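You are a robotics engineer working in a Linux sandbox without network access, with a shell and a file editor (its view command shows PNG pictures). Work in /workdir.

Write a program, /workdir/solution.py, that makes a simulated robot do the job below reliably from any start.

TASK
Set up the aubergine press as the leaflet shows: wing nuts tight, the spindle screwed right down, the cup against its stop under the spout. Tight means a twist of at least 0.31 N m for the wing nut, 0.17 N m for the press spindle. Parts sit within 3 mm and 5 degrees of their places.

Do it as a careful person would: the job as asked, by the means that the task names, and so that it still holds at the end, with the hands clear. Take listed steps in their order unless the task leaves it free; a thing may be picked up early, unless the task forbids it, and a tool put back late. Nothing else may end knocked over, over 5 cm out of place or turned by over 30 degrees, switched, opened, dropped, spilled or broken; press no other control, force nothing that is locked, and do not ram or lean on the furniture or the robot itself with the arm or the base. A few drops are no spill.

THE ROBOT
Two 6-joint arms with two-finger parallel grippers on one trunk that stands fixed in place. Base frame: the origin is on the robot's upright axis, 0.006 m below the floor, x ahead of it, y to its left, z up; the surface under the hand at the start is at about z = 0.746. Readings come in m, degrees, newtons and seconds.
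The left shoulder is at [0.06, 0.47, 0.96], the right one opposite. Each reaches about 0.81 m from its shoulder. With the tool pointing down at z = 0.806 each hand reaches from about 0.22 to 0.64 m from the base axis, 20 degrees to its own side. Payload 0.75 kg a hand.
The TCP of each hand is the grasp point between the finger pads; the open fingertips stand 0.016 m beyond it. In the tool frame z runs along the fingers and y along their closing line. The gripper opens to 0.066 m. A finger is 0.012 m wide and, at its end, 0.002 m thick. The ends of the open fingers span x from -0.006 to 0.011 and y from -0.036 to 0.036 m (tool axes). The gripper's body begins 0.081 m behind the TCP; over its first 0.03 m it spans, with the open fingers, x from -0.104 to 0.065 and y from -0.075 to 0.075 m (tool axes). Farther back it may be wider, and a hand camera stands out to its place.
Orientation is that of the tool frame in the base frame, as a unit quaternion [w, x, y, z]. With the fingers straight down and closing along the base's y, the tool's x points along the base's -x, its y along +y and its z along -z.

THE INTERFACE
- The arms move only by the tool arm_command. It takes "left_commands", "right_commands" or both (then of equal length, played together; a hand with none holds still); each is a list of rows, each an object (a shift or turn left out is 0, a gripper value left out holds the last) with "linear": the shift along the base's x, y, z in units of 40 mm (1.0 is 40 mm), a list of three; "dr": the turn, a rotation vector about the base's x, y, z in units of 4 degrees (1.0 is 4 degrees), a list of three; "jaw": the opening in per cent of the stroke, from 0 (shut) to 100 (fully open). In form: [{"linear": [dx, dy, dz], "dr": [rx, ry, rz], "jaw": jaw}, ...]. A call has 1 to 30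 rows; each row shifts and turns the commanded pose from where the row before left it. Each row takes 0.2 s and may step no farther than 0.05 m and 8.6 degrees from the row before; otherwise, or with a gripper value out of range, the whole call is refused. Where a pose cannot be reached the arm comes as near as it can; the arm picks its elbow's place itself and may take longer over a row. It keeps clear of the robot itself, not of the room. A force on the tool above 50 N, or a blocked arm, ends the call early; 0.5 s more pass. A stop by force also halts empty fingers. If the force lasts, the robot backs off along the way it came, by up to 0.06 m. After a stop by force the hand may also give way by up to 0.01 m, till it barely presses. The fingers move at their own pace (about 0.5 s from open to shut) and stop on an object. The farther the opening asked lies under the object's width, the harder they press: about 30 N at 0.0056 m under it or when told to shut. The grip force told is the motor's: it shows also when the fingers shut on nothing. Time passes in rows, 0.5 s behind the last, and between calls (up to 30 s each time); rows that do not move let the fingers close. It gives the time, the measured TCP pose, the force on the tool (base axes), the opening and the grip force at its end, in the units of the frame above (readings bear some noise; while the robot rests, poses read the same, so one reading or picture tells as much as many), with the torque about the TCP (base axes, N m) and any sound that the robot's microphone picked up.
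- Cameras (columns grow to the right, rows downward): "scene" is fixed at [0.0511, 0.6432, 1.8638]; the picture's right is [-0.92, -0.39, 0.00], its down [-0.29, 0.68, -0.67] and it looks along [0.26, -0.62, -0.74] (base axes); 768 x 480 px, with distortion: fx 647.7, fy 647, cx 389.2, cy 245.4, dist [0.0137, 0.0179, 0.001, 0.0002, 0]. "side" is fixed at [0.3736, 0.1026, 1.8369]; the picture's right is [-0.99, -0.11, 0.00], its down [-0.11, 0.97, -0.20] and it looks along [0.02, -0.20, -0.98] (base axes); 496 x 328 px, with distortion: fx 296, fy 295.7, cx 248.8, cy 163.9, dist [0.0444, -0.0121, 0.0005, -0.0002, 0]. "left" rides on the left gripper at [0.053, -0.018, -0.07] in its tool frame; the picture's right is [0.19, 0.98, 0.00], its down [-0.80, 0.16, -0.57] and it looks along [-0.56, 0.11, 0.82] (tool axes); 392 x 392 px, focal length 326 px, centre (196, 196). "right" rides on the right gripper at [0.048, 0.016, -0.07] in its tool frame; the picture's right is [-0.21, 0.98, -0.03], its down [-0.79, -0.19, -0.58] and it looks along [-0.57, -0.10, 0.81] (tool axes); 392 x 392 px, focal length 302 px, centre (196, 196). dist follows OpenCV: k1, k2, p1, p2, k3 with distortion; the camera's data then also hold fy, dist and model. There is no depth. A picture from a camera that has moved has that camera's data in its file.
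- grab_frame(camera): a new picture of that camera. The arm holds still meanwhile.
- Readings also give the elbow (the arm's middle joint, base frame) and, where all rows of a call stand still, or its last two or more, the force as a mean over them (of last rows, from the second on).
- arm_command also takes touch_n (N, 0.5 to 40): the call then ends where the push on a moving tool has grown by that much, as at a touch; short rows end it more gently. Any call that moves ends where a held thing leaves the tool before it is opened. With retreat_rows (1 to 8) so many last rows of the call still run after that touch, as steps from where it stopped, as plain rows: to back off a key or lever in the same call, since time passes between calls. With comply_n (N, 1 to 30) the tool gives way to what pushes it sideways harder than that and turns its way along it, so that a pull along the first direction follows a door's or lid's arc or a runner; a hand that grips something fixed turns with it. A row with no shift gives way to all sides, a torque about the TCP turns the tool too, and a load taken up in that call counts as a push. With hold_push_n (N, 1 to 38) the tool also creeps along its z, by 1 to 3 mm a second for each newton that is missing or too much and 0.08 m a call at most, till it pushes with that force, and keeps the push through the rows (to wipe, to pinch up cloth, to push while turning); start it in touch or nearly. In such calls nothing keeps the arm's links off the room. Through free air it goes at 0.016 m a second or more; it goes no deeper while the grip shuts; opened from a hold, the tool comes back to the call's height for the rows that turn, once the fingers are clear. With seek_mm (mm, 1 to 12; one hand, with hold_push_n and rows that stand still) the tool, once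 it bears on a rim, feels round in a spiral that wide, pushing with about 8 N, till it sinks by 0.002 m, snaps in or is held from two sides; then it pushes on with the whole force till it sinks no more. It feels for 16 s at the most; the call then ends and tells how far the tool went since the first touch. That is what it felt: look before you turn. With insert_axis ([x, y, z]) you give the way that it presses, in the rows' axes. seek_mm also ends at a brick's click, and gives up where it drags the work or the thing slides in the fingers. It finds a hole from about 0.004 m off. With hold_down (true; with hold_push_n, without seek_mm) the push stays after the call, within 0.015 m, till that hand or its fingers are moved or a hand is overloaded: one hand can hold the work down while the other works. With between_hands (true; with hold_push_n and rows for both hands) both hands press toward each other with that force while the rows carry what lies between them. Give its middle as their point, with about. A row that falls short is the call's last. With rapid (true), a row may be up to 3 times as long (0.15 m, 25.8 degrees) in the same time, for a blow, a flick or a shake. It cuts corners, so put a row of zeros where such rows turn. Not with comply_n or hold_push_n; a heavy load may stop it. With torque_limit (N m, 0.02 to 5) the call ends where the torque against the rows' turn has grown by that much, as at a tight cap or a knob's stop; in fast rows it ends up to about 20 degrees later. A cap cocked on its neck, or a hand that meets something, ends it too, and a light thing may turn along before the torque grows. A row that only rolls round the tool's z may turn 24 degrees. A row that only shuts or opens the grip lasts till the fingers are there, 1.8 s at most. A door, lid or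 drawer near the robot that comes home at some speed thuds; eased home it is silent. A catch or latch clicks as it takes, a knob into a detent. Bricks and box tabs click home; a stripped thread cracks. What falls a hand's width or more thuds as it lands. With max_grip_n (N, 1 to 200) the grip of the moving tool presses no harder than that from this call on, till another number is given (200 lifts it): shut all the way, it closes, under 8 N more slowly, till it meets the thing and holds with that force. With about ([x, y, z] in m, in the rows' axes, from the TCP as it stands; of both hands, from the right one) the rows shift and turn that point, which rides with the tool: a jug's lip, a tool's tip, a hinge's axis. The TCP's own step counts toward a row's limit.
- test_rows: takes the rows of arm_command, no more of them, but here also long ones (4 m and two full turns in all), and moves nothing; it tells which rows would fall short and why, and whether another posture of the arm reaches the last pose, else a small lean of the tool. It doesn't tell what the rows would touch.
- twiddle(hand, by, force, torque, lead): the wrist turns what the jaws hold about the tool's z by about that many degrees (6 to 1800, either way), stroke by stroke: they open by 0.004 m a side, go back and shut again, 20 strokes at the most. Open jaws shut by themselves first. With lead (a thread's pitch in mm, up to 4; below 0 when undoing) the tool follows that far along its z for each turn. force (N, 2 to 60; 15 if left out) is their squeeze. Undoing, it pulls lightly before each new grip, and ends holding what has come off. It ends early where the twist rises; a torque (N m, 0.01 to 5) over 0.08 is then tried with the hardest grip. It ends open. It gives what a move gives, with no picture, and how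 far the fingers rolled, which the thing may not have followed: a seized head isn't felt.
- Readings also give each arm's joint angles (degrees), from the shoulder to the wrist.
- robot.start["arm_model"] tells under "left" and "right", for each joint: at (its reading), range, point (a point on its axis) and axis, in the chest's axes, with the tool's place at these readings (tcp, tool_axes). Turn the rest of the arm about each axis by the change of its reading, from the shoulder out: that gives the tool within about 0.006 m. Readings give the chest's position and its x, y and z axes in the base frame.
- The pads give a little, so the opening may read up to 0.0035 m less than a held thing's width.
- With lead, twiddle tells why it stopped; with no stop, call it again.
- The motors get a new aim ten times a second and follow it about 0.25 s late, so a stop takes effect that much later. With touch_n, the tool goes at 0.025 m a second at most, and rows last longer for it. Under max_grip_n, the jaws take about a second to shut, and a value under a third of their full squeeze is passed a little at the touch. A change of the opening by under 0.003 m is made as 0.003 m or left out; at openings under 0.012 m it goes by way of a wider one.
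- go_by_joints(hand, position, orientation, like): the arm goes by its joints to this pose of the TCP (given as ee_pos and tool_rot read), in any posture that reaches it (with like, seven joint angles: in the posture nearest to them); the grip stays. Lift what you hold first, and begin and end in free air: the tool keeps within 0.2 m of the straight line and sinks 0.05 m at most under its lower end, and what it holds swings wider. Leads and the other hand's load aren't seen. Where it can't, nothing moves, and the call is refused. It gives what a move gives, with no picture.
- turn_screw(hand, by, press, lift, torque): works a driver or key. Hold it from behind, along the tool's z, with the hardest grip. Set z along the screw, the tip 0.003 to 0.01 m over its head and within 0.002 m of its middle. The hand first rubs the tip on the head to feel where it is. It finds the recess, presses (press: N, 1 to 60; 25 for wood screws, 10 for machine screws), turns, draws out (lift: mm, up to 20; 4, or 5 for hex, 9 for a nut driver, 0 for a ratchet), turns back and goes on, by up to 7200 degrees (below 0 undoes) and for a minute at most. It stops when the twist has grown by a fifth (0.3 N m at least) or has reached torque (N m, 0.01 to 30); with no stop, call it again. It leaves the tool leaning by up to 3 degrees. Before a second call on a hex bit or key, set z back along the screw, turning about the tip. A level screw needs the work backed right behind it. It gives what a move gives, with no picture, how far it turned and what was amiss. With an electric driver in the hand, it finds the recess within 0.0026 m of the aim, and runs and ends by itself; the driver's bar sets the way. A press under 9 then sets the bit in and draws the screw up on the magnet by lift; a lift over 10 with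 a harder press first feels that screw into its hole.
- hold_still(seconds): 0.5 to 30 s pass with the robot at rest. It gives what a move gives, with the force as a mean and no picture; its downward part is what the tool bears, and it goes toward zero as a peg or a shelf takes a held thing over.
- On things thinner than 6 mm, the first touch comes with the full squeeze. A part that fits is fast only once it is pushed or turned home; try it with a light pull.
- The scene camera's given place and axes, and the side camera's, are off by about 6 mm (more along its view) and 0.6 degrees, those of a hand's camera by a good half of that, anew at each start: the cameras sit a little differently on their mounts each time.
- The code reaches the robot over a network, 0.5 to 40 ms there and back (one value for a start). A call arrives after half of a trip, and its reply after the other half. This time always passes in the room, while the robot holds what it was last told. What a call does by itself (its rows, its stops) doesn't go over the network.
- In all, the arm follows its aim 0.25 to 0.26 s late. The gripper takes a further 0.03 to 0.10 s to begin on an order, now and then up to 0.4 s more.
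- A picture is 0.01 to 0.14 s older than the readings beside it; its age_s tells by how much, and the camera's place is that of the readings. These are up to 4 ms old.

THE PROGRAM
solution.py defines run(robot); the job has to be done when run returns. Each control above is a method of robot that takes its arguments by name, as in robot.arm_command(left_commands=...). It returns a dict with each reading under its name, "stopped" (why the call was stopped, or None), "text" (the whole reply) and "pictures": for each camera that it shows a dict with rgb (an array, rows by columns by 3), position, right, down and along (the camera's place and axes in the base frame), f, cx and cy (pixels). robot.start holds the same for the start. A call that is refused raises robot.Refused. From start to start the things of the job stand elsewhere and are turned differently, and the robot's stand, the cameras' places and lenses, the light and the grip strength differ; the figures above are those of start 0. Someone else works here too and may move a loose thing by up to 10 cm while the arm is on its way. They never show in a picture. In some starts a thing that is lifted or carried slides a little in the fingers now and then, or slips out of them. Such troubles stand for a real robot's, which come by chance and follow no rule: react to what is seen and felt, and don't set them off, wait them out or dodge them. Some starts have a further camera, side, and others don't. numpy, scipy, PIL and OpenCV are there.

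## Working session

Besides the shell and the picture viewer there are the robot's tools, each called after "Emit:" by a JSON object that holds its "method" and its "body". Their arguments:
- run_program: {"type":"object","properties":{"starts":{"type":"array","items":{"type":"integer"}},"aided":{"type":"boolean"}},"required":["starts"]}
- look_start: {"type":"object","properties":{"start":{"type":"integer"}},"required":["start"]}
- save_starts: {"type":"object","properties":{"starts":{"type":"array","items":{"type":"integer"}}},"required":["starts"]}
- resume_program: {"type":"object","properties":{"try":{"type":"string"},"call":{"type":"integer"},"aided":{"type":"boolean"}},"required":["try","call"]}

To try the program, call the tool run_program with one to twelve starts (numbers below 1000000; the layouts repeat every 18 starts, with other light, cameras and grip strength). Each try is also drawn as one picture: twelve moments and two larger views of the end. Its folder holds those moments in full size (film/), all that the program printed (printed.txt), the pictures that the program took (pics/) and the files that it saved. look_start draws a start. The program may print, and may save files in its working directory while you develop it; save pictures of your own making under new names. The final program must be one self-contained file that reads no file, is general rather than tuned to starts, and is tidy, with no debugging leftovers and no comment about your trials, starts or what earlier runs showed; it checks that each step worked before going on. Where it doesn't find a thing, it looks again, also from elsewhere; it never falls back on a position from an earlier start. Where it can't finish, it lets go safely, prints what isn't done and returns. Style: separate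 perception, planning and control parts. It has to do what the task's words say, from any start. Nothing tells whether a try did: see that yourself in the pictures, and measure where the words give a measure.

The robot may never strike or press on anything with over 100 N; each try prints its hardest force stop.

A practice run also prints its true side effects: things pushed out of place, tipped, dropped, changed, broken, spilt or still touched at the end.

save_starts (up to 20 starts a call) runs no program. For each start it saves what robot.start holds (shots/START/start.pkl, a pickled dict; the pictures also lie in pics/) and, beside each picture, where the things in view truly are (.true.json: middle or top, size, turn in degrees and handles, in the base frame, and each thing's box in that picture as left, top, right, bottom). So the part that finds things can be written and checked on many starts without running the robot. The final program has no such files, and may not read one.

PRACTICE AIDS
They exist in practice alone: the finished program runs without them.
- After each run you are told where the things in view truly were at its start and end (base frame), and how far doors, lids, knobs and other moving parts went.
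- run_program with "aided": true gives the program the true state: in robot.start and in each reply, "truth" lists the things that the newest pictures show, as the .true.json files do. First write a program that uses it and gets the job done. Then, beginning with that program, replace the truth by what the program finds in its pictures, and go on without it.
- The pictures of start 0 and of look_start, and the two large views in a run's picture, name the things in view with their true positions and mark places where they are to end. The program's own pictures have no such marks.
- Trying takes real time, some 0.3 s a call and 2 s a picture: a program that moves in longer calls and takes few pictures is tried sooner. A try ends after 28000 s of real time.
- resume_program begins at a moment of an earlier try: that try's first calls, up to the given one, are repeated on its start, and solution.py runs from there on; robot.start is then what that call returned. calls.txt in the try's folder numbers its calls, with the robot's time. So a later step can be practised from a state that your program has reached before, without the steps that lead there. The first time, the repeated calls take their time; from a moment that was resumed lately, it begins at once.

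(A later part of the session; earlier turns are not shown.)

```bash
cd /workdir && cat src/h_job.py
```

```text
# ======================================================================================
# Skills: looking, taking, setting down, screwing
# ======================================================================================

# Viewpoints high above the table: bearing from the shoulder toward the middle, reach, height, turn, lean, roll.
SURVEY = ((0, 0.28, 1.09, 0, -25, 0), (5, 0.42, 1.12, 25, -10, 15), (8, 0.49, 1.10, 60, 15, 0),
          (20, 0.40, 1.06, -15, 5, -20), (25, 0.29, 1.14, 10, -15, 0), (30, 0.44, 1.06, -35, -15, 0),
          (35, 0.56, 1.10, 20, 40, 20), (42, 0.42, 1.12, 0, 0, -15), (45, 0.58, 1.06, -45, 25, 0),
          (55, 0.45, 1.06, 15, -15, 10), (58, 0.48, 1.10, -70, 5, -10), (50, 0.58, 1.08, -10, 45, 0))
NUT_TWIST = 0.31  # N m
KNOB_SQUEEZE = 12  # N; the knob's lobes prise the fingers apart at about 0.6 N m


class Skills:
    def __init__(self, robot):
        self.link = Link(robot)
        self.rig = Rig(robot.start)
        self.scene = Scene(self.rig)
        self.planner = Planner(self.rig, self.scene)
        self.arms = {hand: Arm(self.link, self.rig, hand) for hand in SIDE}
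        self.origins = {}
        self.fixed_cameras = [name for name in robot.start["pictures"] if name not in SIDE]

    @property
    def plan(self):
        self.planner.note_arms(self.link.joints(), self.link.openings())
        return self.planner

    def view(self, camera):
        return self.rig.view(camera, self.link.picture(camera), self.link.joints(), self.link.openings())

    def move(self, hand, q):
        persist(lambda: self.arms[hand].travel(self.plan.route(hand, q), 0.7 if hand in self.scene.held else 1.0))

    def rest_posture(self, hand):
        return inverse(hand, Pose(shoulder(hand) + [0.24, 0.1 * SIDE[hand], 0.13], tool_axes(20 * DEG * SIDE[hand], 0)))

    def is_parked(self, hand):
        return np.abs(self.arms[hand].q - self.rest_posture(hand)).max() < 5 * DEG

    def park(self, hand):
        if not self.is_parked(hand):
            self.move(hand, self.rest_posture(hand))

    def survey(self, offset=0.0):
        """Pictures of the whole table from both hands and the fixed cameras."""
        views = [self.view(camera) for camera in self.fixed_cameras]
        for hand, arm in self.arms.items():
            inward = -SIDE[hand] * DEG
            for way, reach, height, turn, lean, roll in SURVEY:
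                place = level(shoulder(hand)) + reach * along(way * inward + offset) + height * UP
                axes = tool_axes((way + turn) * inward, lean * DEG, roll * inward)
                arm.travel([arm.q, inverse(hand, Pose(place, axes))])
                views.append(self.view(hand))
            arm.travel([arm.q, self.rest_posture(hand)])
        return views

    def get_ready(self):
        """Calibrates the arms and finds the press and its parts."""
        for hand, arm in self.arms.items():
            arm.travel([arm.q, self.rest_posture(hand)])
            arm.relax()
        views, missing = [], ["table"]
        for offset in (0, 8 * DEG, -8 * DEG):
            views += self.survey(offset)
            calibrate(self.rig, views)
            missing = self.scene.search_all(views)
            if not missing:
                return
        raise Trouble("not found: " + ", ".join(missing))

    def look(self, hand, points, distance, count=2, screens=(), views=()):
        """Adds pictures of these points by one hand's camera, each from another side."""
        views = list(views)
        for _ in range(count):
            self.move(hand, self.plan.lookout(hand, points, distance, [v.pose.p for v in views], screens))
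            views.append(self.view(hand))
        return views

    def refit(self, name, views, *spreads):
        """Corrects where a thing stands; tells whether all the views show it there."""
        thing = self.scene.things[name]
        fits = [self.scene.fit(name, thing.at(thing.pose.turned(turn * DEG * UP)), views, spread)
                for spread in spreads for turn in ((0, 45, -45, 90) if thing.kind == "nut" else (0,))]
        fit = max(filter(None, fits), key=lambda f: f.quality + 0.04 * (f is fits[0]), default=None)
        if fit and fit.weakest > 0.75 * GOOD_FIT[fit.thing.kind]:
            self.scene.things[name] = fit.thing
            return True
        return False

    def refit_held(self, hand, views, spread):
        """Corrects how a thing sits in the fingers; a tube, whose flanks fit anywhere, is tried at several heights."""
        held, others = self.scene.held[hand], self.scene.others(None)
        fits = {slid: EdgeFit(self.rig, held.at(held.pose @ Pose(-slid * MM * UP)), views, spread, others, hand)
                for slid in (range(-10, 26, 5) if held.kind == "tube" else (0,))}
        fit = fits[max(fits, key=lambda slid: fits[slid].quality - 0.06 * (abs(slid) > 5))]
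        if fit.quality > 0.9 * GOOD_FIT[fit.thing.kind]:
            self.scene.held[hand] = fit.thing
            return True
        return False

    def find(self, name):
        """Looks for a thing that is not where it was: about that place first, then all over the table."""
        last = self.scene.things[name]
        hand = "left" if last.pose.p[1] > -0.05 else "right"
        self.park(OTHER[hand])
        self.arms[hand].jaws(JAW_STROKE)
        below = level(last.pose.p) + self.rig.table * UP
        around = np.array([below + 0.08 * along(a * DEG) + 0.02 * UP for a in range(0, 360, 45)])
        views = self.look(hand, around, 0.36, 3, [Thing("zone", Pose(below), solids=[Tube(130, 0, 60)])])
        if not self.scene.search_again(name, views + [self.view(camera) for camera in self.fixed_cameras]):
            self.park(hand)
            if not self.scene.search_again(name, self.survey(), thorough=True):
                raise Trouble(f"the {name} is not to be found")

    def reach(self, name, hand, hold, opening):
        """Takes two close looks at a thing and sets the open fingers about it; tells whether it was at its place."""
        arm, things = self.arms[hand], self.scene.things
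        self.park(OTHER[hand])
        arm.jaws(JAW_STROKE)
        eye = approach(things[name].pose @ hold)[0] @ self.rig.mount(hand).p
        self.move(hand, self.plan.lookout(hand, things[name].surface()[::4], 0.19, [eye]))
        views, spread = [self.view(hand)], resting_leeway(things[name], 2)
        if not self.refit(name, views, spread):
            return False
        self.move(hand, self.rig.joints(hand, approach(things[name].pose @ hold)[0]))
        views.append(self.view(hand))
        if not any(self.refit(name, chosen, spread) for chosen in (views, views[1:])):
            return False
        _, above, grasp = approach(things[name].pose @ hold)
        arm.jaws(opening)
        arm.slide(above)
        arm.relax()
        arm.settle(above, aside=1.5 * MM, height=4 * MM)
        if not self.scene.has_gone(name, [self.view(hand)], 0.6):
            arm.slide(grasp.shifted(2 * MM * UP), 0.25)
            if arm.tool.p[2] - grasp.p[2] < 12 * MM and arm.settle(grasp, height=1.3 * MM):
                return True
        say("REACH failed", arm.miss(grasp, (0, 0, 0))[:3] / MM)
        arm.relax()
        self.withdraw(hand)
        return False

    def grasp(self, hand, thing, grip, force):
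        """Shuts the fingers; tells whether they stopped at the thing's width."""
        arm = self.arms[hand]
        arm.jaws(0.0, force)
        say("opening %.1f for %.1f" % (arm.opening / MM, grip.width * thing.scale))
        return arm.opening > 1 * MM and -4.5 < arm.opening / MM - grip.width * thing.scale < 3 + 0.1 * grip.width

    def take(self, name, leg):
        """Takes hold of a thing; tells whether that worked."""
        hand, things = leg.hold.hand, self.scene.things
        arm = self.arms[hand]
        things[name] = things[name].at(leg.start)
        if not self.reach(name, hand, leg.hold.tool, opening_for(leg.hold.grip)):
            return False
        if not self.grasp(hand, things[name], leg.hold.grip, HANDLING[PARTS[name]].force):
            arm.jaws(opening_for(leg.hold.grip))
            self.withdraw(hand)
            return False
        held = arm.tool.inverse() @ things[name].pose
        held = held.shifted([0, leg.hold.tool.inverse().p[1] - held.p[1], 0])
        self.origins[hand] = name, things[name].pose
        self.scene.held[hand] = things.pop(name).at(held)
        return True

    def hoist(self, hand):
        """Lifts the held thing; where it is too heavy for that, draws it nearer first."""
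        arm, kind = self.arms[hand], self.scene.held[hand].kind
        for _ in range(3):
            start = arm.tool
            if arm.lift(HANDLING[kind].lift * MM):
                say("load %.1f" % arm.load, tr(kind, arm.tool.p))
                self.refit_held(hand, [self.view(hand)], leeway((1.5, 1, 1.5), (3, 3, 3)))
                return
            say("TOO HEAVY", (arm.tool.p - start.p) / MM, tr(kind, arm.tool.p))
            arm.load /= 2
            arm.slide(start, 0.3)
            arm.slide(self.plan.drag(hand), 0.3)
            self.origins[hand] = self.origins[hand][0], self.origins[hand][1].shifted(level(arm.tool.p - start.p))
            say("dragged", (arm.tool.p - start.p) / MM, tr(kind, arm.tool.p))
        raise Trouble(f"the {kind} can't be lifted")

    def refit_base(self, base, views):
        """Corrects where the press stands, and the part of it that takes the next one."""
        for name in dict.fromkeys(("press", base)):
            self.refit(name, views, leeway((1.5, 1.5, 1), (0, 0, 0.3 * (name in SYMMETRY))))

    def measure(self, hand, base, points):
        """Sees, with both hands' cameras, where the held thing is against its base."""
        views = self.look(OTHER[hand], points, 0.17 + norm(np.ptp(points, axis=0)) / 2, views=[self.view(hand)])
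        self.park(OTHER[hand])
        if base:
            self.refit_base(base, views)
        return any(self.refit_held(hand, views, leeway((2 * wide,) * 3, (3 * wide,) * 3)) for wide in (1, 3))

    def tool_for(self, hand, pose):
        """The tool's pose that brings the held thing to this pose."""
        return pose @ self.scene.held[hand].pose.inverse()

    def withdraw(self, hand):
        away, above, _ = approach(self.arms[hand].tool)
        self.arms[hand].slide(above, 0.3)
        self.arms[hand].slide(away)

    def let_go(self, hand, pose=None):
        """Opens the hand, takes it away, and notes where the thing comes to rest."""
        arm = self.arms[hand]
        held, width = self.scene.held.pop(hand), arm.opening
        self.scene.things[self.origins[hand][0]] = held.at(pose or arm.tool @ held.pose)
        arm.load = 0.0
        arm.relax()
        arm.jaws(width + 8 * MM)
        arm.jaws(width + 21 * MM)
        self.withdraw(hand)

    def insert(self, hand, base, seat, depth):
        """Lowers the held thing into its seat, a pose in its base's frame, which it enters from this height."""
        arm, things = self.arms[hand], self.scene.things
        for _ in range(4):
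            pose = things[base].pose @ seat if base else seat
            hover = (depth + HOVER) * UP + 1.5 * MM * arm.load * unit(level(shoulder(hand) - pose.p))
            self.move(hand, self.rig.joints(hand, self.tool_for(hand, pose).shifted(hover)))
            arm.relax()
            surface = self.scene.held[hand].at(pose.shifted((depth + HOVER / 2) * UP)).surface()
            if not self.measure(hand, base, surface[surface[:, 2] < surface[:, 2].min() + 0.03][::3]):
                continue
            pose = things[base].pose @ seat if base else seat
            goal, point = self.tool_for(hand, pose), self.scene.held[hand].pose.p
            if self.enter(arm, goal, point, depth):
                if not base or self.scene.held[hand].kind not in THREADS or self.engage(hand):
                    return
            arm.relax()
            arm.slide(arm.tool.shifted((depth + HOVER + arm.miss(goal, point)[2]) * UP), 0.3)
        raise Trouble(f"the {self.origins[hand][0]} does not go into its seat")

    def enter(self, arm, goal, point, depth):
        """Lines a held point up above a rim and lowers it to the goal; tells whether it got there."""
        arm.slide(goal.shifted((depth + 15 * MM) * UP), 0.3)
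        arm.relax()
        arm.settle(goal.shifted((depth + 11 * MM) * UP), point, 0.9 * MM, 4 * MM, 0.8 * DEG)
        if depth > 15 * MM and arm.lower(goal.shifted((depth - 9 * MM) * UP), point) > 0:
            say("blocked at the rim")
            return False
        kind, on_rod = self.scene.held[arm.hand].kind, depth > 0.1  # from there a tube can only slide home
        beyond, left = (10 if kind in THREADS else 4) * MM, 0.0
        with suppress(Halted if on_rod else ()):
            if depth > 15 * MM:
                arm.feed(goal.shifted(6 * MM * UP))
            left = arm.lower(goal.shifted(-beyond * UP), point, gently=kind == "cup") - beyond
        say("left %.1f" % (left / MM), tr(self.scene.held[arm.hand].kind, arm.tool @ point))
        return on_rod or left < (11 if kind == "basket" else 4) * MM  # the heavy basket may sag in the fingers

    def engage(self, hand):
        """Rights the held thing and turns it into its thread; tells whether it then withstands a light pull."""
        arm = self.arms[hand]
        now = arm.tool @ self.scene.held[hand].pose
        upright = self.tool_for(hand, Pose(now.p, rot_z(now.yaw)))
        if now.tilt > 1 * DEG:
            arm.slide(upright.shifted(-1.5 * MM * UP), 0.2)
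            say("righted from %.1f to %.1f" % (now.tilt / DEG, (arm.tool @ self.scene.held[hand].pose).tilt / DEG), tr(self.scene.held[hand].kind, now.p))
        angle = -self.plan.room_to_turn(hand, now.p)
        arm.swing(now.p, angle, upright.turned(angle * UP, now.p).shifted(-3 * MM * UP), 0.5)
        low = arm.tool
        try:
            arm.slide(low.shifted(10 * MM * UP), 0.2)
        except Halted:
            return True
        risen = arm.tool.p[2] - low.p[2]
        say("engage %.0f risen %.1f" % (angle / DEG, risen / MM), tr(self.scene.held[hand].kind, now.p), arm.opening)
        arm.relax()
        return risen < 5 * MM

    def centre(self, hand, spot):
        """Slides the held thing, just clear of what it stands on, to this spot."""
        arm, held = self.arms[hand], self.scene.held[hand].pose
        now = arm.tool @ held
        goal = self.tool_for(hand, Pose(level(spot) + (now.p[2] + 1.5 * MM) * UP, rot_z(now.yaw)))
        way = level(goal.p - arm.tool.p)
        if norm(way) > 8 * MM:
            arm.slide(goal.shifted(-4 * MM * unit(way)), 0.15)
        arm.settle(goal, held.p, 0.6 * MM, 1.2 * MM, tries=8)
        say("centred", arm.miss(goal, held.p)[:3] / MM, tr(self.scene.held[hand].kind, arm.tool @ held.p))

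    def put_back(self, hand):
        """Sets the held thing down where it was taken or, failing that, on what is below it."""
        arm = self.arms[hand]
        try:
            self.insert(hand, None, self.origins[hand][1], HANDLING[self.scene.held[hand].kind].lift * MM - 20 * MM)
        except Trouble:
            if arm.opening > 1 * MM:
                arm.lower(arm.tool.shifted((self.rig.table + 0.02 - arm.tool.p[2]) * UP))
        self.let_go(hand)

    def make_safe(self):
        """Frees the hands after a mishap; tells whether a thing has slipped out of one."""
        lost = False
        for hand, arm in self.arms.items():
            if hand in self.scene.held:
                arm.jaws(0.0, HANDLING[self.scene.held[hand].kind].force)
                if arm.opening > 1 * MM:
                    self.put_back(hand)
                else:
                    lost = True
                    self.let_go(hand)
            elif not self.is_parked(hand):
                arm.jaws(arm.opening + 16 * MM)
                self.withdraw(hand)
        return lost

    def note_turn(self, name, turn):
        """Notes that a thing has been turned, and has gone along its thread."""
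        thing = self.scene.things[name]
        sunk = THREADS[thing.kind].pitch * thing.scale * MM * turn / (2 * math.pi)
        self.scene.things[name] = thing.at(thing.pose.turned(turn * UP).shifted(sunk * UP))

    def screw_nut(self, name):
        """Runs a started nut down and forces it on until it is tight."""
        for _ in range(20):
            self.run_down(name)
            if self.force_on(name):
                return
        raise Trouble(f"the {name} does not get tight")

    def run_down(self, name):
        """Pushes a nut round by its wings, half a turn a stroke, until it sticks."""
        things, stance = self.scene.things, self.plan.stance(name)
        arm, stuck = self.arms[stance.hand], False
        say("STANCE", stance.hand, np.degrees(stance[1:]), "%.0f" % (bearing(things[name].pose.p - shoulder(arm.hand)) / DEG))
        self.park(OTHER[arm.hand])
        arm.jaws(0.0)
        self.move(arm.hand, self.rig.joints(arm.hand, poke_pose(things[name], stance, math.pi).shifted(HOVER * UP)))
        for _ in range(30):
            self.refit(name, [self.view(arm.hand)], leeway((0.6, 0.6, 0.6), (0, 0, 10)))
            if stuck:
                return
            nut, angle = things[name], stroke_start(things[name], stance)
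            say("STROKE", "%.0f" % (angle / DEG), nut.pose.p / MM, "%.0f" % (nut.pose.yaw / DEG % 180), tr("nut", nut.pose.p))
            set_down(arm, poke_pose(nut, stance, angle), FINGER_END)
            stuck = sweep(arm, nut, stance)
            self.note_turn(name, poke_place(nut, stance, arm.tool)[0] - angle + WING_GAP)
            arm.relax()
            arm.slide(arm.tool.shifted(HOVER * UP), 1.0)
            arm.slide(poke_pose(things[name], stance, math.pi).shifted(HOVER * UP), 1.0)
        raise Trouble(f"the {name} does not go down")

    def force_on(self, name):
        """Tightens a nut that has come down on its seat; tells whether that worked."""
        things, (hand, wing, tool) = self.scene.things, self.plan.crank(name)
        arm, things[name] = self.arms[hand], things[name].at(wing)
        self.park(OTHER[hand])
        arm.jaws(JAW_STROKE)
        self.move(hand, self.rig.joints(hand, backed_off(tool)))
        self.refit(name, [self.view(hand)], leeway((1, 1, 0.6), (0, 0, 3)))
        nut, tool = things[name], things[name].pose @ (wing.inverse() @ tool)
        say("CRANK", hand, "lean %.0f" % (180 - tool.tilt / DEG), "wing %.0f from heading, %.0f from radial" % ((wing.yaw - bearing(tool.r[:, 2])) / DEG % 360, (wing.yaw - bearing(wing.p - shoulder(hand))) / DEG % 360), "%.0f" % (nut.pose.yaw / DEG % 180), tr("nut", nut.pose.p))
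        set_down(arm, tool.shifted(8 * MM * wing.r[:, 1]), finger_edge(tool.r))
        arm.settle(tool.shifted(1.5 * MM * wing.r[:, 1]), finger_edge(tool.r), 1 * MM, 1.2 * MM, 3 * DEG, 5)
        arm.relax()
        twist = press_home(arm, nut, finger_edge(tool.r))
        say("TWIST %.2f" % twist, bool(self.view(hand)))
        arm.relax()
        self.withdraw(hand)
        return twist > 1.25 * NUT_TWIST

    def screw_spindle(self, name):
        """Turns a started spindle by its knob, a sixth of a turn a stroke, until it is tight."""
        things, stance = self.scene.things, self.plan.stance(name)
        arm, start = self.arms[stance.hand], knob_pose(things[name], stance, stroke_start(things[name], stance))
        say("STANCE", stance.hand, np.degrees(stance[1:]), "%.0f" % (bearing(things[name].pose.p - shoulder(arm.hand)) / DEG))
        if not self.reach(name, arm.hand, things[name].pose.inverse() @ start, JAW_STROKE):
            raise Trouble(f"the {name} is not on its thread")
        for _ in range(80):
            tight = False
            if self.grasp(arm.hand, things[name], KNOB, KNOB_SQUEEZE):
                before = arm.heading
                tight = wrench(arm, things[name], stance)
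                self.note_turn(name, wrap(arm.heading - before))
                say("stroke %.0f" % (wrap(arm.heading - before) / DEG), things[name].pose.p / MM, "%.0f" % (things[name].pose.yaw / DEG % 60), tr("spindle"))
            arm.relax()
            arm.jaws(JAW_STROKE)
            if tight:
                return self.withdraw(arm.hand)
            self.swing_back(name, stance)
        raise Trouble(f"the {name} does not get tight")

    def swing_back(self, name, stance):
        """Takes the open fingers round the knob to where the next stroke begins, as the hand's camera sees it."""
        arm, things = self.arms[stance.hand], self.scene.things
        angle = stroke_start(things[name], stance)
        for _ in range(3):
            turn = wrap(stance.heading + angle - arm.heading)
            arm.swing(things[name].pose.p, turn, knob_pose(things[name], stance, angle), 1.2)
            views = [self.view(arm.hand)]
            if not self.refit(name, views, leeway((0.7, 0.7, 0.7), (0, 0, 6))):
                self.refit(name, views, leeway((2, 2, 2), (0, 0, 20)))
            planned, angle = angle, stroke_start(things[name], stance)
            if abs(angle - planned) < 6 * DEG:
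                break
        arm.settle(knob_pose(things[name], stance, angle), (0, 0, 0), 1.5 * MM, 2 * MM, 2 * DEG, 6)


def set_down(arm, pose, point):
    """Brings the tool down from above, so that this point of it is where the pose has it."""
    arm.slide(pose.shifted(HOVER * UP), 1.0)
    arm.relax()
    arm.slide(pose)
    arm.settle(pose, point, 1.5 * MM, 2 * MM, 3 * DEG, 4)


def sweep(arm, nut, stance):
    """Pushes a wing round to the far side with the fingers' end; tells whether it stuck on the way."""
    tolerance, step = np.array([1.2 * MM, 1.2 * MM, 1.5 * MM, 3 * DEG, 3 * DEG, 3 * DEG]), 20 * DEG
    angle, drag, stalls = poke_place(nut, stance, arm.tool)[0], 1.0, 0
    for _ in range(24):
        goal = max(angle - step, SWEEP_END)
        force = drag * along(stance.heading + goal - 90 * DEG)
        arm.nudge(poke_pose(nut, stance, goal), FINGER_END, tolerance, force=force)
        before, (angle, out, _) = angle, poke_place(nut, stance, arm.tool)
        say("   sweep %.0f drag %.1f" % (angle / DEG, drag), np.array(poke_place(nut, stance, arm.tool)[1:]), (tr("nut", nut.pose.p) + "]").split("]")[1][:11], "%.0f" % norm(arm.link.reply[arm.hand + "_force"]))
        drag = float(np.clip(drag + 1.5 * (angle - goal) / step, 1, 8))
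        stalls = stalls + 1 if before - angle < step / 4 else 0
        if stalls == 3 or abs(out - WING_SPOT[0]) > 4.5:  # the fingers may slide along a wing that has stuck
            return True
        if angle < SWEEP_END + step / 2:
            break
    return False


def press_home(arm, nut, edge):
    """Pushes ever harder on a wing with a finger's edge; gives the twist that the nut has borne at the least."""
    tolerance, twists = np.array([1 * MM, 1 * MM, 1.2 * MM, 3 * DEG, 3 * DEG, 3 * DEG]), [0.0, 0.0]
    for force in range(2, 46, 2):
        place = nut.own(arm.tool @ edge)
        turn, stray = bearing(place) - bearing(PRESS_SPOT), norm(place[:2]) - norm(PRESS_SPOT[:2])
        if not (-40 * DEG < turn < 15 * DEG and abs(stray) < 5 and abs(place[2] - PRESS_SPOT[2]) < 6):
            break
        way, face = nut.pose.yaw + 0.6 * turn - 90 * DEG, -arm.tool.r[:, 0]  # the fingers bend by the rest of the turn
        share = face @ along(way) + 0.2 * abs(face[2])  # friction up or down the wing may add to the torque
        twists.append(-arm.roll_torque / edge[1] / share * norm(place[:2]) * nut.scale * MM)
        say("   press %.0f N: %.0f r %.1f z %.1f" % (force - 2, turn / DEG, norm(place[:2]), place[2]), (tr("nut", nut.pose.p) + "]").split("]")[1][:11], "twist %.2f roll %.2f" % (twists[-1], arm.roll_torque), np.round(arm.link.reply[arm.hand + "_force"] @ rot_z(way + math.pi)), (arm.aim + arm.band(arm.q)[0] - arm.q) / DEG)
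        if np.mean(twists[-3:]) > 1.5 * NUT_TWIST:
            break
        goal = arm.tool.shifted(nut.point(*rot_z(turn - 3 * DEG) @ PRESS_SPOT) - arm.tool @ edge)
        try:
            arm.nudge(goal, edge, tolerance, force=force * along(way - 1.3 * DEG * stray))
        except Halted:
            break
    return np.convolve(twists, np.ones(3) / 3).max()


def wrench(arm, spindle, stance):
    """Turns the gripped knob to the stroke's end; tells whether it stopped so hard that it prised the fingers apart."""
    narrowest = arm.opening
    for _ in range(7):
        angle = wrap(arm.heading - stance.heading)
        if angle < 3 * DEG - KNOB_SWING:
            break
        goal = max(angle - 16 * DEG, -KNOB_SWING)
        arm.swing(spindle.pose.p, goal - angle, knob_pose(spindle, stance, goal))
        say("   wrench", self_text(arm), tr("spindle")[20:])
        narrowest = min(narrowest, arm.opening)
        if arm.opening > narrowest + 1.2 * MM and arm.roll_torque / arm.tool.r[2, 2] > 0.17:
            return True
    return False
```

```bash
cd /workdir && cat src/i_steps.py src/g_control.py
```

```text
# ======================================================================================
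# The job
# ======================================================================================

BAR_SEAT = PLATE_TOP + TUBE_LENGTH
Step = namedtuple("Step", "name base point rim slack run_up", defaults=(None, 0.0))
Step.__doc__ = """A part, what it goes onto, its place there, and the height at which it first meets that. For a part
that nothing centres: how far off it may end, and how far in front of its place it is set down (mm)."""
STEPS = (
    Step("basket", "press", (0, 0, DISH_FLOOR), 81, 2.2),
    Step("plunger", "basket", (0, 0, 53), 81, 2.2),
    Step("first tube", "press", (0, ROD_OFFSET, PLATE_TOP), ROD_TOP),
    Step("second tube", "press", (0, -ROD_OFFSET, PLATE_TOP), ROD_TOP),
    Step("crossbar", "press", (0, 0, BAR_SEAT), ROD_TOP),
    Step("first nut", "press", (0, ROD_OFFSET, ROD_TOP), ROD_TOP),
    Step("second nut", "press", (0, -ROD_OFFSET, ROD_TOP), ROD_TOP),
    Step("spindle", "crossbar", (0, 0, BOSS_TOP), BOSS_TOP),
    Step("cup", "press", (CUP_PLACE + 1.3, 0, PLATE_TOP), PLATE_TOP, 2.2, 24),
)


def place_of(step, scene):
    base, kind = scene.things[step.base], PARTS[step.name]
    poses = spun(Pose(base.point(*step.point), rot_z(base.pose.yaw + 90 * DEG)), 180 if kind == "crossbar" else 10)
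    if kind == "crossbar":  # its holes leave room for a cant, which eases a long reach
        poses = [pose.turned(cant * DEG * pose.r[:, 0], pose @ (BAR_TOP / 3 * MM * UP))
                 for pose in poses for cant in (0, -4, 4, -8, 8)]
    entry = base.pose.r @ [-step.run_up, 0, step.rim - step.point[2]] * base.scale * MM + HOVER * UP
    return Place(poses, entry, -30 * DEG * (kind in THREADS))


class Job(Skills):
    def deal(self, first, second):
        """Shares two like parts between their two places in the easier way."""
        things = self.scene.things
        twins, costs = (things[first.name], things[second.name]), []
        for order in (twins, twins[::-1]):
            things[first.name], things[second.name] = order
            costs.append(self.plan.carry(first.name, place_of(first, self.scene))[0])
            del things[first.name]
            costs[-1] += self.plan.carry(second.name, place_of(second, self.scene))[0]
        say("deal", np.array(costs))
        things[first.name], things[second.name] = twins if costs[0] <= costs[1] else twins[::-1]

    def bring(self, step):
        """Carries a part to its seat or, if it has to change hands, to a free place on the table."""
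        things, place = self.scene.things, place_of(step, self.scene)
        cost, leg, spare = self.plan.carry(step.name, place)
        if cost == math.inf:
            raise Trouble(f"no hand can carry the {step.name} from where it lies")
        hand, under_spout = leg.hold.hand, step.run_up and self.near_place(step)
        say("LEG", step.name, hand, "%.2f" % leg.cost, "relay" if spare else "", "lean %.0f" % (180 - leg.hold.tool.tilt / DEG), "cant %.0f" % (leg.goal.tilt / DEG), leg.hold.grip[:2])
        if not self.take(step.name, leg):
            return self.find(step.name)
        if not under_spout:
            self.hoist(hand)
            if spare:
                self.insert(hand, None, leg.goal, 0.0)
                return self.let_go(hand, leg.goal)
            seat = things[step.base].pose.inverse() @ leg.goal.shifted(level(place.entry))
            self.insert(hand, step.base, seat, place.entry[2] - HOVER)
        if step.slack:
            self.centre(hand, self.spot(step))
        held, spot = self.arms[hand].tool @ self.scene.held[hand].pose, self.spot(step)
        sunk = max(spot[2] - held.p[2], 0.0) * (PARTS[step.name] in THREADS)
        self.let_go(hand, Pose(spot - sunk * UP, rot_z(held.yaw)))

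    def spot(self, step):
        """Where a part is to end; one that nothing centres is lined up with the press itself."""
        press, base = (self.scene.things[name] for name in ("press", step.base))
        return base.point(*step.point) + bool(step.slack) * level(press.pose.p - base.pose.p)

    def offset(self, step):
        return self.scene.things[step.name].pose.p - self.spot(step)

    def near_place(self, step):
        return norm(level(self.offset(step))) < 0.02

    def in_place(self, step):
        """Looks whether a part sits where it belongs."""
        things, kind = self.scene.things, PARTS[step.name]
        drop = max(self.offset(step)[2], 0 if kind in THREADS else -math.inf)
        things[step.name] = things[step.name].at(things[step.name].pose.shifted(-drop * UP))
        points, views = things[step.name].surface()[::4], []
        hand = min(SIDE, key=lambda side: norm(self.arms[side].tool.p - points.mean(0)))
        spread = resting_leeway(things[step.name], 2) + leeway((0, 0, 1), (1, 1, 0))
        self.arms[hand].jaws(JAW_STROKE)
        for count in (2, 1, 1):
            views = self.look(hand, points, 0.14 + norm(np.ptp(points, axis=0)) / 2, count, views=views)
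            self.refit_base(step.base, views[-2:])
            if self.refit(step.name, views[-2:], spread, 3 * spread):
                break
        else:
            self.find(step.name)
        offset, sunk = self.offset(step) / MM, THREADS[kind].travel if kind in THREADS else 0
        say("CHECK", step.name, offset, "tilt %.1f" % (things[step.name].pose.tilt / DEG), tr(kind, things[step.name].pose.p))
        return (norm(offset[:2]) < (step.slack or 3.5) and -6 - sunk < offset[2] < 3
                and things[step.name].pose.tilt < 4.5 * DEG)

    def tighten(self, step):
        """Screws a part down and checks that it has gone the whole way."""
        (self.screw_spindle if step.name == "spindle" else self.screw_nut)(step.name)
        thing = self.scene.things[step.name]
        say("TIGHT", step.name, self.offset(step) / MM, tr(PARTS[step.name], thing.pose.p))
        if not self.in_place(step) or self.offset(step)[2] / MM > 2.5 - THREADS[thing.kind].travel * thing.scale:
            raise Trouble(f"the {step.name} binds before it is down")

    def assemble(self, step):
        """Goes on, from whatever the cameras show, until a part is in its place."""
        mishaps, upset, lost = 0, False, False
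        for _ in range(14):
            try:
                if upset:
                    lost = self.make_safe() or lost
                if lost and not self.near_place(step):
                    self.find(step.name)
                upset = lost = False
                if self.near_place(step) and self.in_place(step):
                    return self.tighten(step) if PARTS[step.name] in THREADS else None
                self.bring(step)
            except Trouble as mishap:
                say("MISHAP", mishap)
                mishaps, upset = mishaps + 1, True
                if mishaps == 5:
                    raise mishap
        raise Trouble(f"the {step.name} could not be brought to its place")

    def work(self):
        for step, following in zip(STEPS, STEPS[1:] + STEPS[:1]):
            say("=====", step.name, "clock %.0f" % self.link.reply["clock"])
            if PARTS[step.name] == PARTS[following.name]:
                self.deal(step, following)
            self.assemble(step)
            self.scene.loose.remove(step.name)
            print(f"The {step.name} is {'tight' if PARTS[step.name] in THREADS else 'in place'}.")

    def clear_hands(self):
        for _, hand in itertools.product(range(3), SIDE):
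            with suppress(Trouble):
                if self.scene.held:
                    self.make_safe()
                try:
                    self.park(hand)
                except Trouble:
                    self.withdraw(hand)


def run(robot):
    job = Job(robot)
    try:
        job.get_ready()
        job.work()
        print("The press is set up.")
    except Trouble as trouble:
        print(f"Stopped: {trouble}. Not done:", ", ".join(s.name for s in STEPS if s.name in job.scene.loose))
    finally:
        job.clear_hands()


# ======================================================================================
# Control
# ======================================================================================

JOINT_SCATTER = np.array([0.06, 0.12, 0.25, 0.2, 0.2, 0.2]) * DEG
JOINT_GIVE = np.array([0.42, 0.43, 0.15, 0.7, 0.7, 2.6]) * DEG  # for each N m
LONGEST_LEAD = 0.075  # for one joint; an arm that stays 0.1 m behind its aim counts as blocked
SHOULDER_LIMIT = 4.7 * DEG  # a shoulder that lags by this much is giving all it has
JOINT_PACE = np.array([3.0, 3.0, 4.0, 5.5, 5.0, 7.0]) * DEG


class Link:
    """The line to the robot; keeps the newest readings."""

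    def __init__(self, robot):
        self.robot, self.reply = robot, robot.start

    def call(self, name, **arguments):
        try:
            self.reply = getattr(self.robot, name)(**arguments)
        except self.robot.Refused as refusal:
            raise Trouble(f"the robot refused {name}: {refusal}") from refusal
        return self.reply

    def joints(self):
        return {hand: inverse(hand, read_pose(self.reply, hand)) for hand in SIDE}

    def openings(self):
        return {hand: self.reply[hand + "_opening"] for hand in SIDE}

    def picture(self, camera):
        return self.robot.grab_frame(camera=camera)["pictures"][camera]


class Halted(Trouble):
    """The robot ended a move early."""


class Overloaded(Halted):
    """It did so for the force that it read; near full stretch the joints' friction alone can read as that much."""


def persist(move):
    """Makes a move, and takes it up again after a stop for force."""
    for _ in range(2):
        with suppress(Overloaded):
            return move()
    return move()


class Arm:
    """Moves one soft arm. Each joint rests anywhere within a friction band about its aim, so the
    aim is led ahead to move a joint and set in the middle of the band to keep it still."""

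    def __init__(self, link, rig, hand):
        self.link, self.rig, self.hand = link, rig, hand
        self.bias, self.load = np.zeros(6), 0.0
        self.aim = self.q - self.band(self.q)[0]

    @property
    def q(self):
        return inverse(self.hand, read_pose(self.link.reply, self.hand))

    @property
    def tool(self):
        return self.rig.tool(self.hand, self.q)

    @property
    def opening(self):
        return self.link.reply[self.hand + "_opening"]

    @property
    def heading(self):
        return bearing(self.tool.r[:, 1]) - 90 * DEG

    @property
    def roll_torque(self):
        """The torque on the tool about the fingers' direction; the joint that rolls them has next to no friction."""
        return self.tool.r[:, 2] @ self.link.reply[self.hand + "_ft_torque"]

    def give(self, q, force, point=FINGER_END):
        """How far each joint gives to a force on this point of the tool."""
        return JOINT_GIVE * (force @ jacobian(self.hand, q, point)[:3])

    def band(self, q):
        """The middle and the half width of each joint's band, from its aim."""
        elbow, wrist, tool = skeleton(self.hand, q)
        reach = norm(level(wrist + 0.1 * tool.r[:, 2] - shoulder(self.hand)))
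        droop = 0.4 * jacobian(self.hand, q)[3:].T @ np.cross(UP, tool.r[:, 2])
        middle = np.radians([0.0, 2.9 * reach, 0.32, droop[3], droop[4], 0.0])
        half = np.radians([0.16, 0.25 + 1.8 * reach, 0.45, 0.15, 0.2, 0.15])
        sag = self.give(q, -self.load * UP)
        return middle + sag + self.bias, half + 0.4 * abs(sag)

    def relax(self):
        """Sets each aim to where the joint is, so that the arm neither presses nor creeps. Rows only tell changes
        and their errors add up, so the aim is given outright."""
        self.bias = np.zeros(6)
        aim = self.q - self.band(self.q)[0]
        pose = forward(self.hand, aim)
        x, y, z, w = Rotation.from_matrix(pose.r).as_quat()
        with suppress(Trouble):
            self.link.call("go_by_joints", hand=self.hand, position=pose.p.tolist(), orientation=[w, x, y, z],
                           like=self.link.reply[self.hand + "_joint angles"])
            self.aim = aim

    def send(self, aims, rest=1):
        """Plays these aims, one a row unless a step is too long for that."""
        poses = [forward(self.hand, self.aim)]
        for before, aim in zip([self.aim] + aims, aims):
            step = forward(self.hand, aim).minus(poses[-1])
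            pieces = 1 + int(max(norm(step[:3]) / 0.047, norm(step[3:]) / (8 * DEG)))
            poses += [forward(self.hand, q) for q in np.linspace(before, aim, pieces + 1)[1:]]
        steps = [b.minus(a) for a, b in zip(poses, poses[1:])] + [np.zeros(6)] * rest
        rows = [{"linear": (s[:3] / 0.04).tolist(), "dr": (s[3:] / (4 * DEG)).tolist()} for s in steps]
        self.aim = aims[-1]
        for i in range(0, len(rows), 30):
            reply = self.link.call("arm_command", **{self.hand + "_commands": rows[i:i + 30]})
            if reply["stopped"] or "out of reach" in reply["text"]:
                self.aim = self.q if reply["stopped"] else self.aim
                self.relax()
                reason = reply["stopped"] or "out of reach"
                raise (Overloaded if "force" in reason else Halted)(f"the {self.hand} arm was stopped: {reason}")

    def follow(self, path):
        """Takes the joints through these values, one a row."""
        path = np.array([self.q, *path])
        ways = np.clip(np.diff(path, axis=0) / (0.03 * DEG), -1, 1)
        aims = []
        for q, way in zip(path, [0.7 * ways[0], *ways]):
            middle, half = self.band(q)
            aims.append(q - middle + way * half)
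        self.send(aims, rest=2)

    def travel(self, route, pace=1.0):
        """Follows a finely spaced route, easing in and out."""
        route = np.array(route)
        done = np.concatenate([[0], np.cumsum(np.abs(np.diff(route, axis=0) / JOINT_PACE).max(1) + 1e-9)]) / pace
        rows = int(done[-1]) + 3
        speeds = np.minimum(np.minimum(np.arange(1, rows + 1), np.arange(rows, 0, -1)), 3)
        marks = done[-1] * np.cumsum(speeds) / speeds.sum()
        self.follow(np.column_stack([np.interp(marks, done, joint) for joint in route.T]))

    def slide(self, goal, pace=0.5):
        """Moves the tool in a straight line."""
        persist(lambda: self.travel([self.rig.joints(self.hand, p) for p in straight(self.tool, goal, 16)], pace))

    def lift(self, height):
        """Raises a new load, and learns its weight from how far the shoulder lags; tells whether it came up."""
        goal = self.tool.shifted(height * UP)
        for _ in range(4):
            self.slide(goal, 0.3)
            lag, short = self.q[1] - self.rig.joints(self.hand, goal)[1], goal.p[2] - self.tool.p[2]
            self.load = float(np.clip(self.load + lag / (1.4 * self.give(self.q, -UP)[1]), 0, BASKET_WEIGHT))
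            if short < 6 * MM or self.q[1] - self.aim[1] > SHOULDER_LIMIT:
                break
        return short < height / 2

    def swing(self, axis, angle, goal, pace=1.0):
        """Turns the tool about the upright through a point; on the way it makes up what it would miss a goal by."""
        start = self.tool
        poses = straight(start, goal.turned(-angle * UP, axis), 24)
        self.travel([self.rig.joints(self.hand, pose.turned(part * UP, axis))
                     for pose, part in zip(poses, np.linspace(0, angle, 24))], pace)

    def miss(self, goal, point):
        """How far this point of the tool frame, and the tool's turn, are from where the goal has them."""
        return (goal @ Pose(point)).minus(self.tool @ Pose(point))

    def nudge(self, goal, point, tolerance, push=None, force=(0.0, 0.0, 0.0)):
        """One small move toward the goal, with this force, by as few joints as will do. The push turns the
        shoulder's aim on downward. Gives how far each joint ended from where it was expected."""
        q, miss = self.q, self.miss(goal, point) / tolerance
        effect = jacobian(self.hand, q + self.rig.errors[self.hand][12:], point) / tolerance[:, None]
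        steps = [np.linalg.lstsq(effect * chosen, miss, rcond=1e-6)[0] * chosen
                 for chosen in itertools.product((0, 1), repeat=6)]
        may_rise = push is None and self.load < lifting_power(self.hand, self.tool)
        step = min((s for s in steps if may_rise or s[1] >= 0), key=lambda s: ((effect @ s - miss) ** 2).sum()
                   + ((effect * (s != 0) * (JOINT_SCATTER + 0.1 * abs(s))) ** 2).sum() * 0.5)
        middle, half = self.band(q)
        longest = LONGEST_LEAD / norm(self.tool.p - shoulder(self.hand))
        aim = q + step - middle + np.sign(step) * half + self.give(q, np.array(force), point).clip(-longest, longest)
        if push is not None:
            aim[1] = q[1] + step[1] - middle[1] + half[1] + push
        with suppress(Overloaded):
            self.send([aim])
        return self.q - q - step

    def settle(self, goal, point=(0.0, 0.0, 0.0), aside=1 * MM, height=2 * MM, turn=1 * DEG, tries=12):
        """Brings the tool to the goal in free air; tells whether it came near."""
        tolerance = np.array([aside, aside, height, turn, turn, turn])
        for attempt in range(tries + 1):
            miss = self.miss(goal, point) / tolerance
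            worst = max(norm(miss[:2]), abs(miss[2]), norm(miss[3:]))
            if worst < 1 + attempt / tries or attempt == tries:
                return worst < 4
            self.bias = np.clip(self.bias + 0.25 * self.nudge(goal, point, tolerance), -0.7 * DEG, 0.7 * DEG)

    def lower(self, goal, point=(0.0, 0.0, 0.0), gently=False):
        """Goes straight down to the goal, or until something bears the tool; gives the height that is left."""
        tolerance, step = np.array([0.6 * MM, 0.6 * MM, 1.5 * MM, DEG, DEG, DEG]), 3.5 * MM
        push, height = 0.0, -self.miss(goal, point)[2]
        while push < (0.8 if gently else 1.3) * DEG and height > 0:
            self.nudge(goal.shifted((height - step) * UP), point, tolerance, push)
            sunk, height = height + self.miss(goal, point)[2], -self.miss(goal, point)[2]
            push = push + 0.45 * DEG if sunk < 0.9 * MM else max(push - 0.3 * DEG * (sunk > step), 0.0)
        return height

    def feed(self, goal):
        """Goes down to the goal in short stretches, and eases off wherever the load binds on its guide."""
        for _ in range(10):
            height = self.tool.p[2] - goal.p[2]
            if height < 5 * MM:
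                return
            stop = goal.shifted(max(height - 30 * MM, 0) * UP)
            self.slide(stop, 0.3)
            if norm(self.tool.p - stop.p) > 6 * MM:
                say("binds", (self.tool.p - stop.p) / MM)
                self.relax()
                self.slide(goal.shifted((self.tool.p[2] - goal.p[2]) * UP), 0.2)

    def jaws(self, opening, force=200):
        rows = [{"jaw": float(np.clip(100 * opening / JAW_STROKE, 0, 100))}, {"linear": [0, 0, 0]}]
        self.link.call("arm_command", max_grip_n=force, **{self.hand + "_commands": rows})
```

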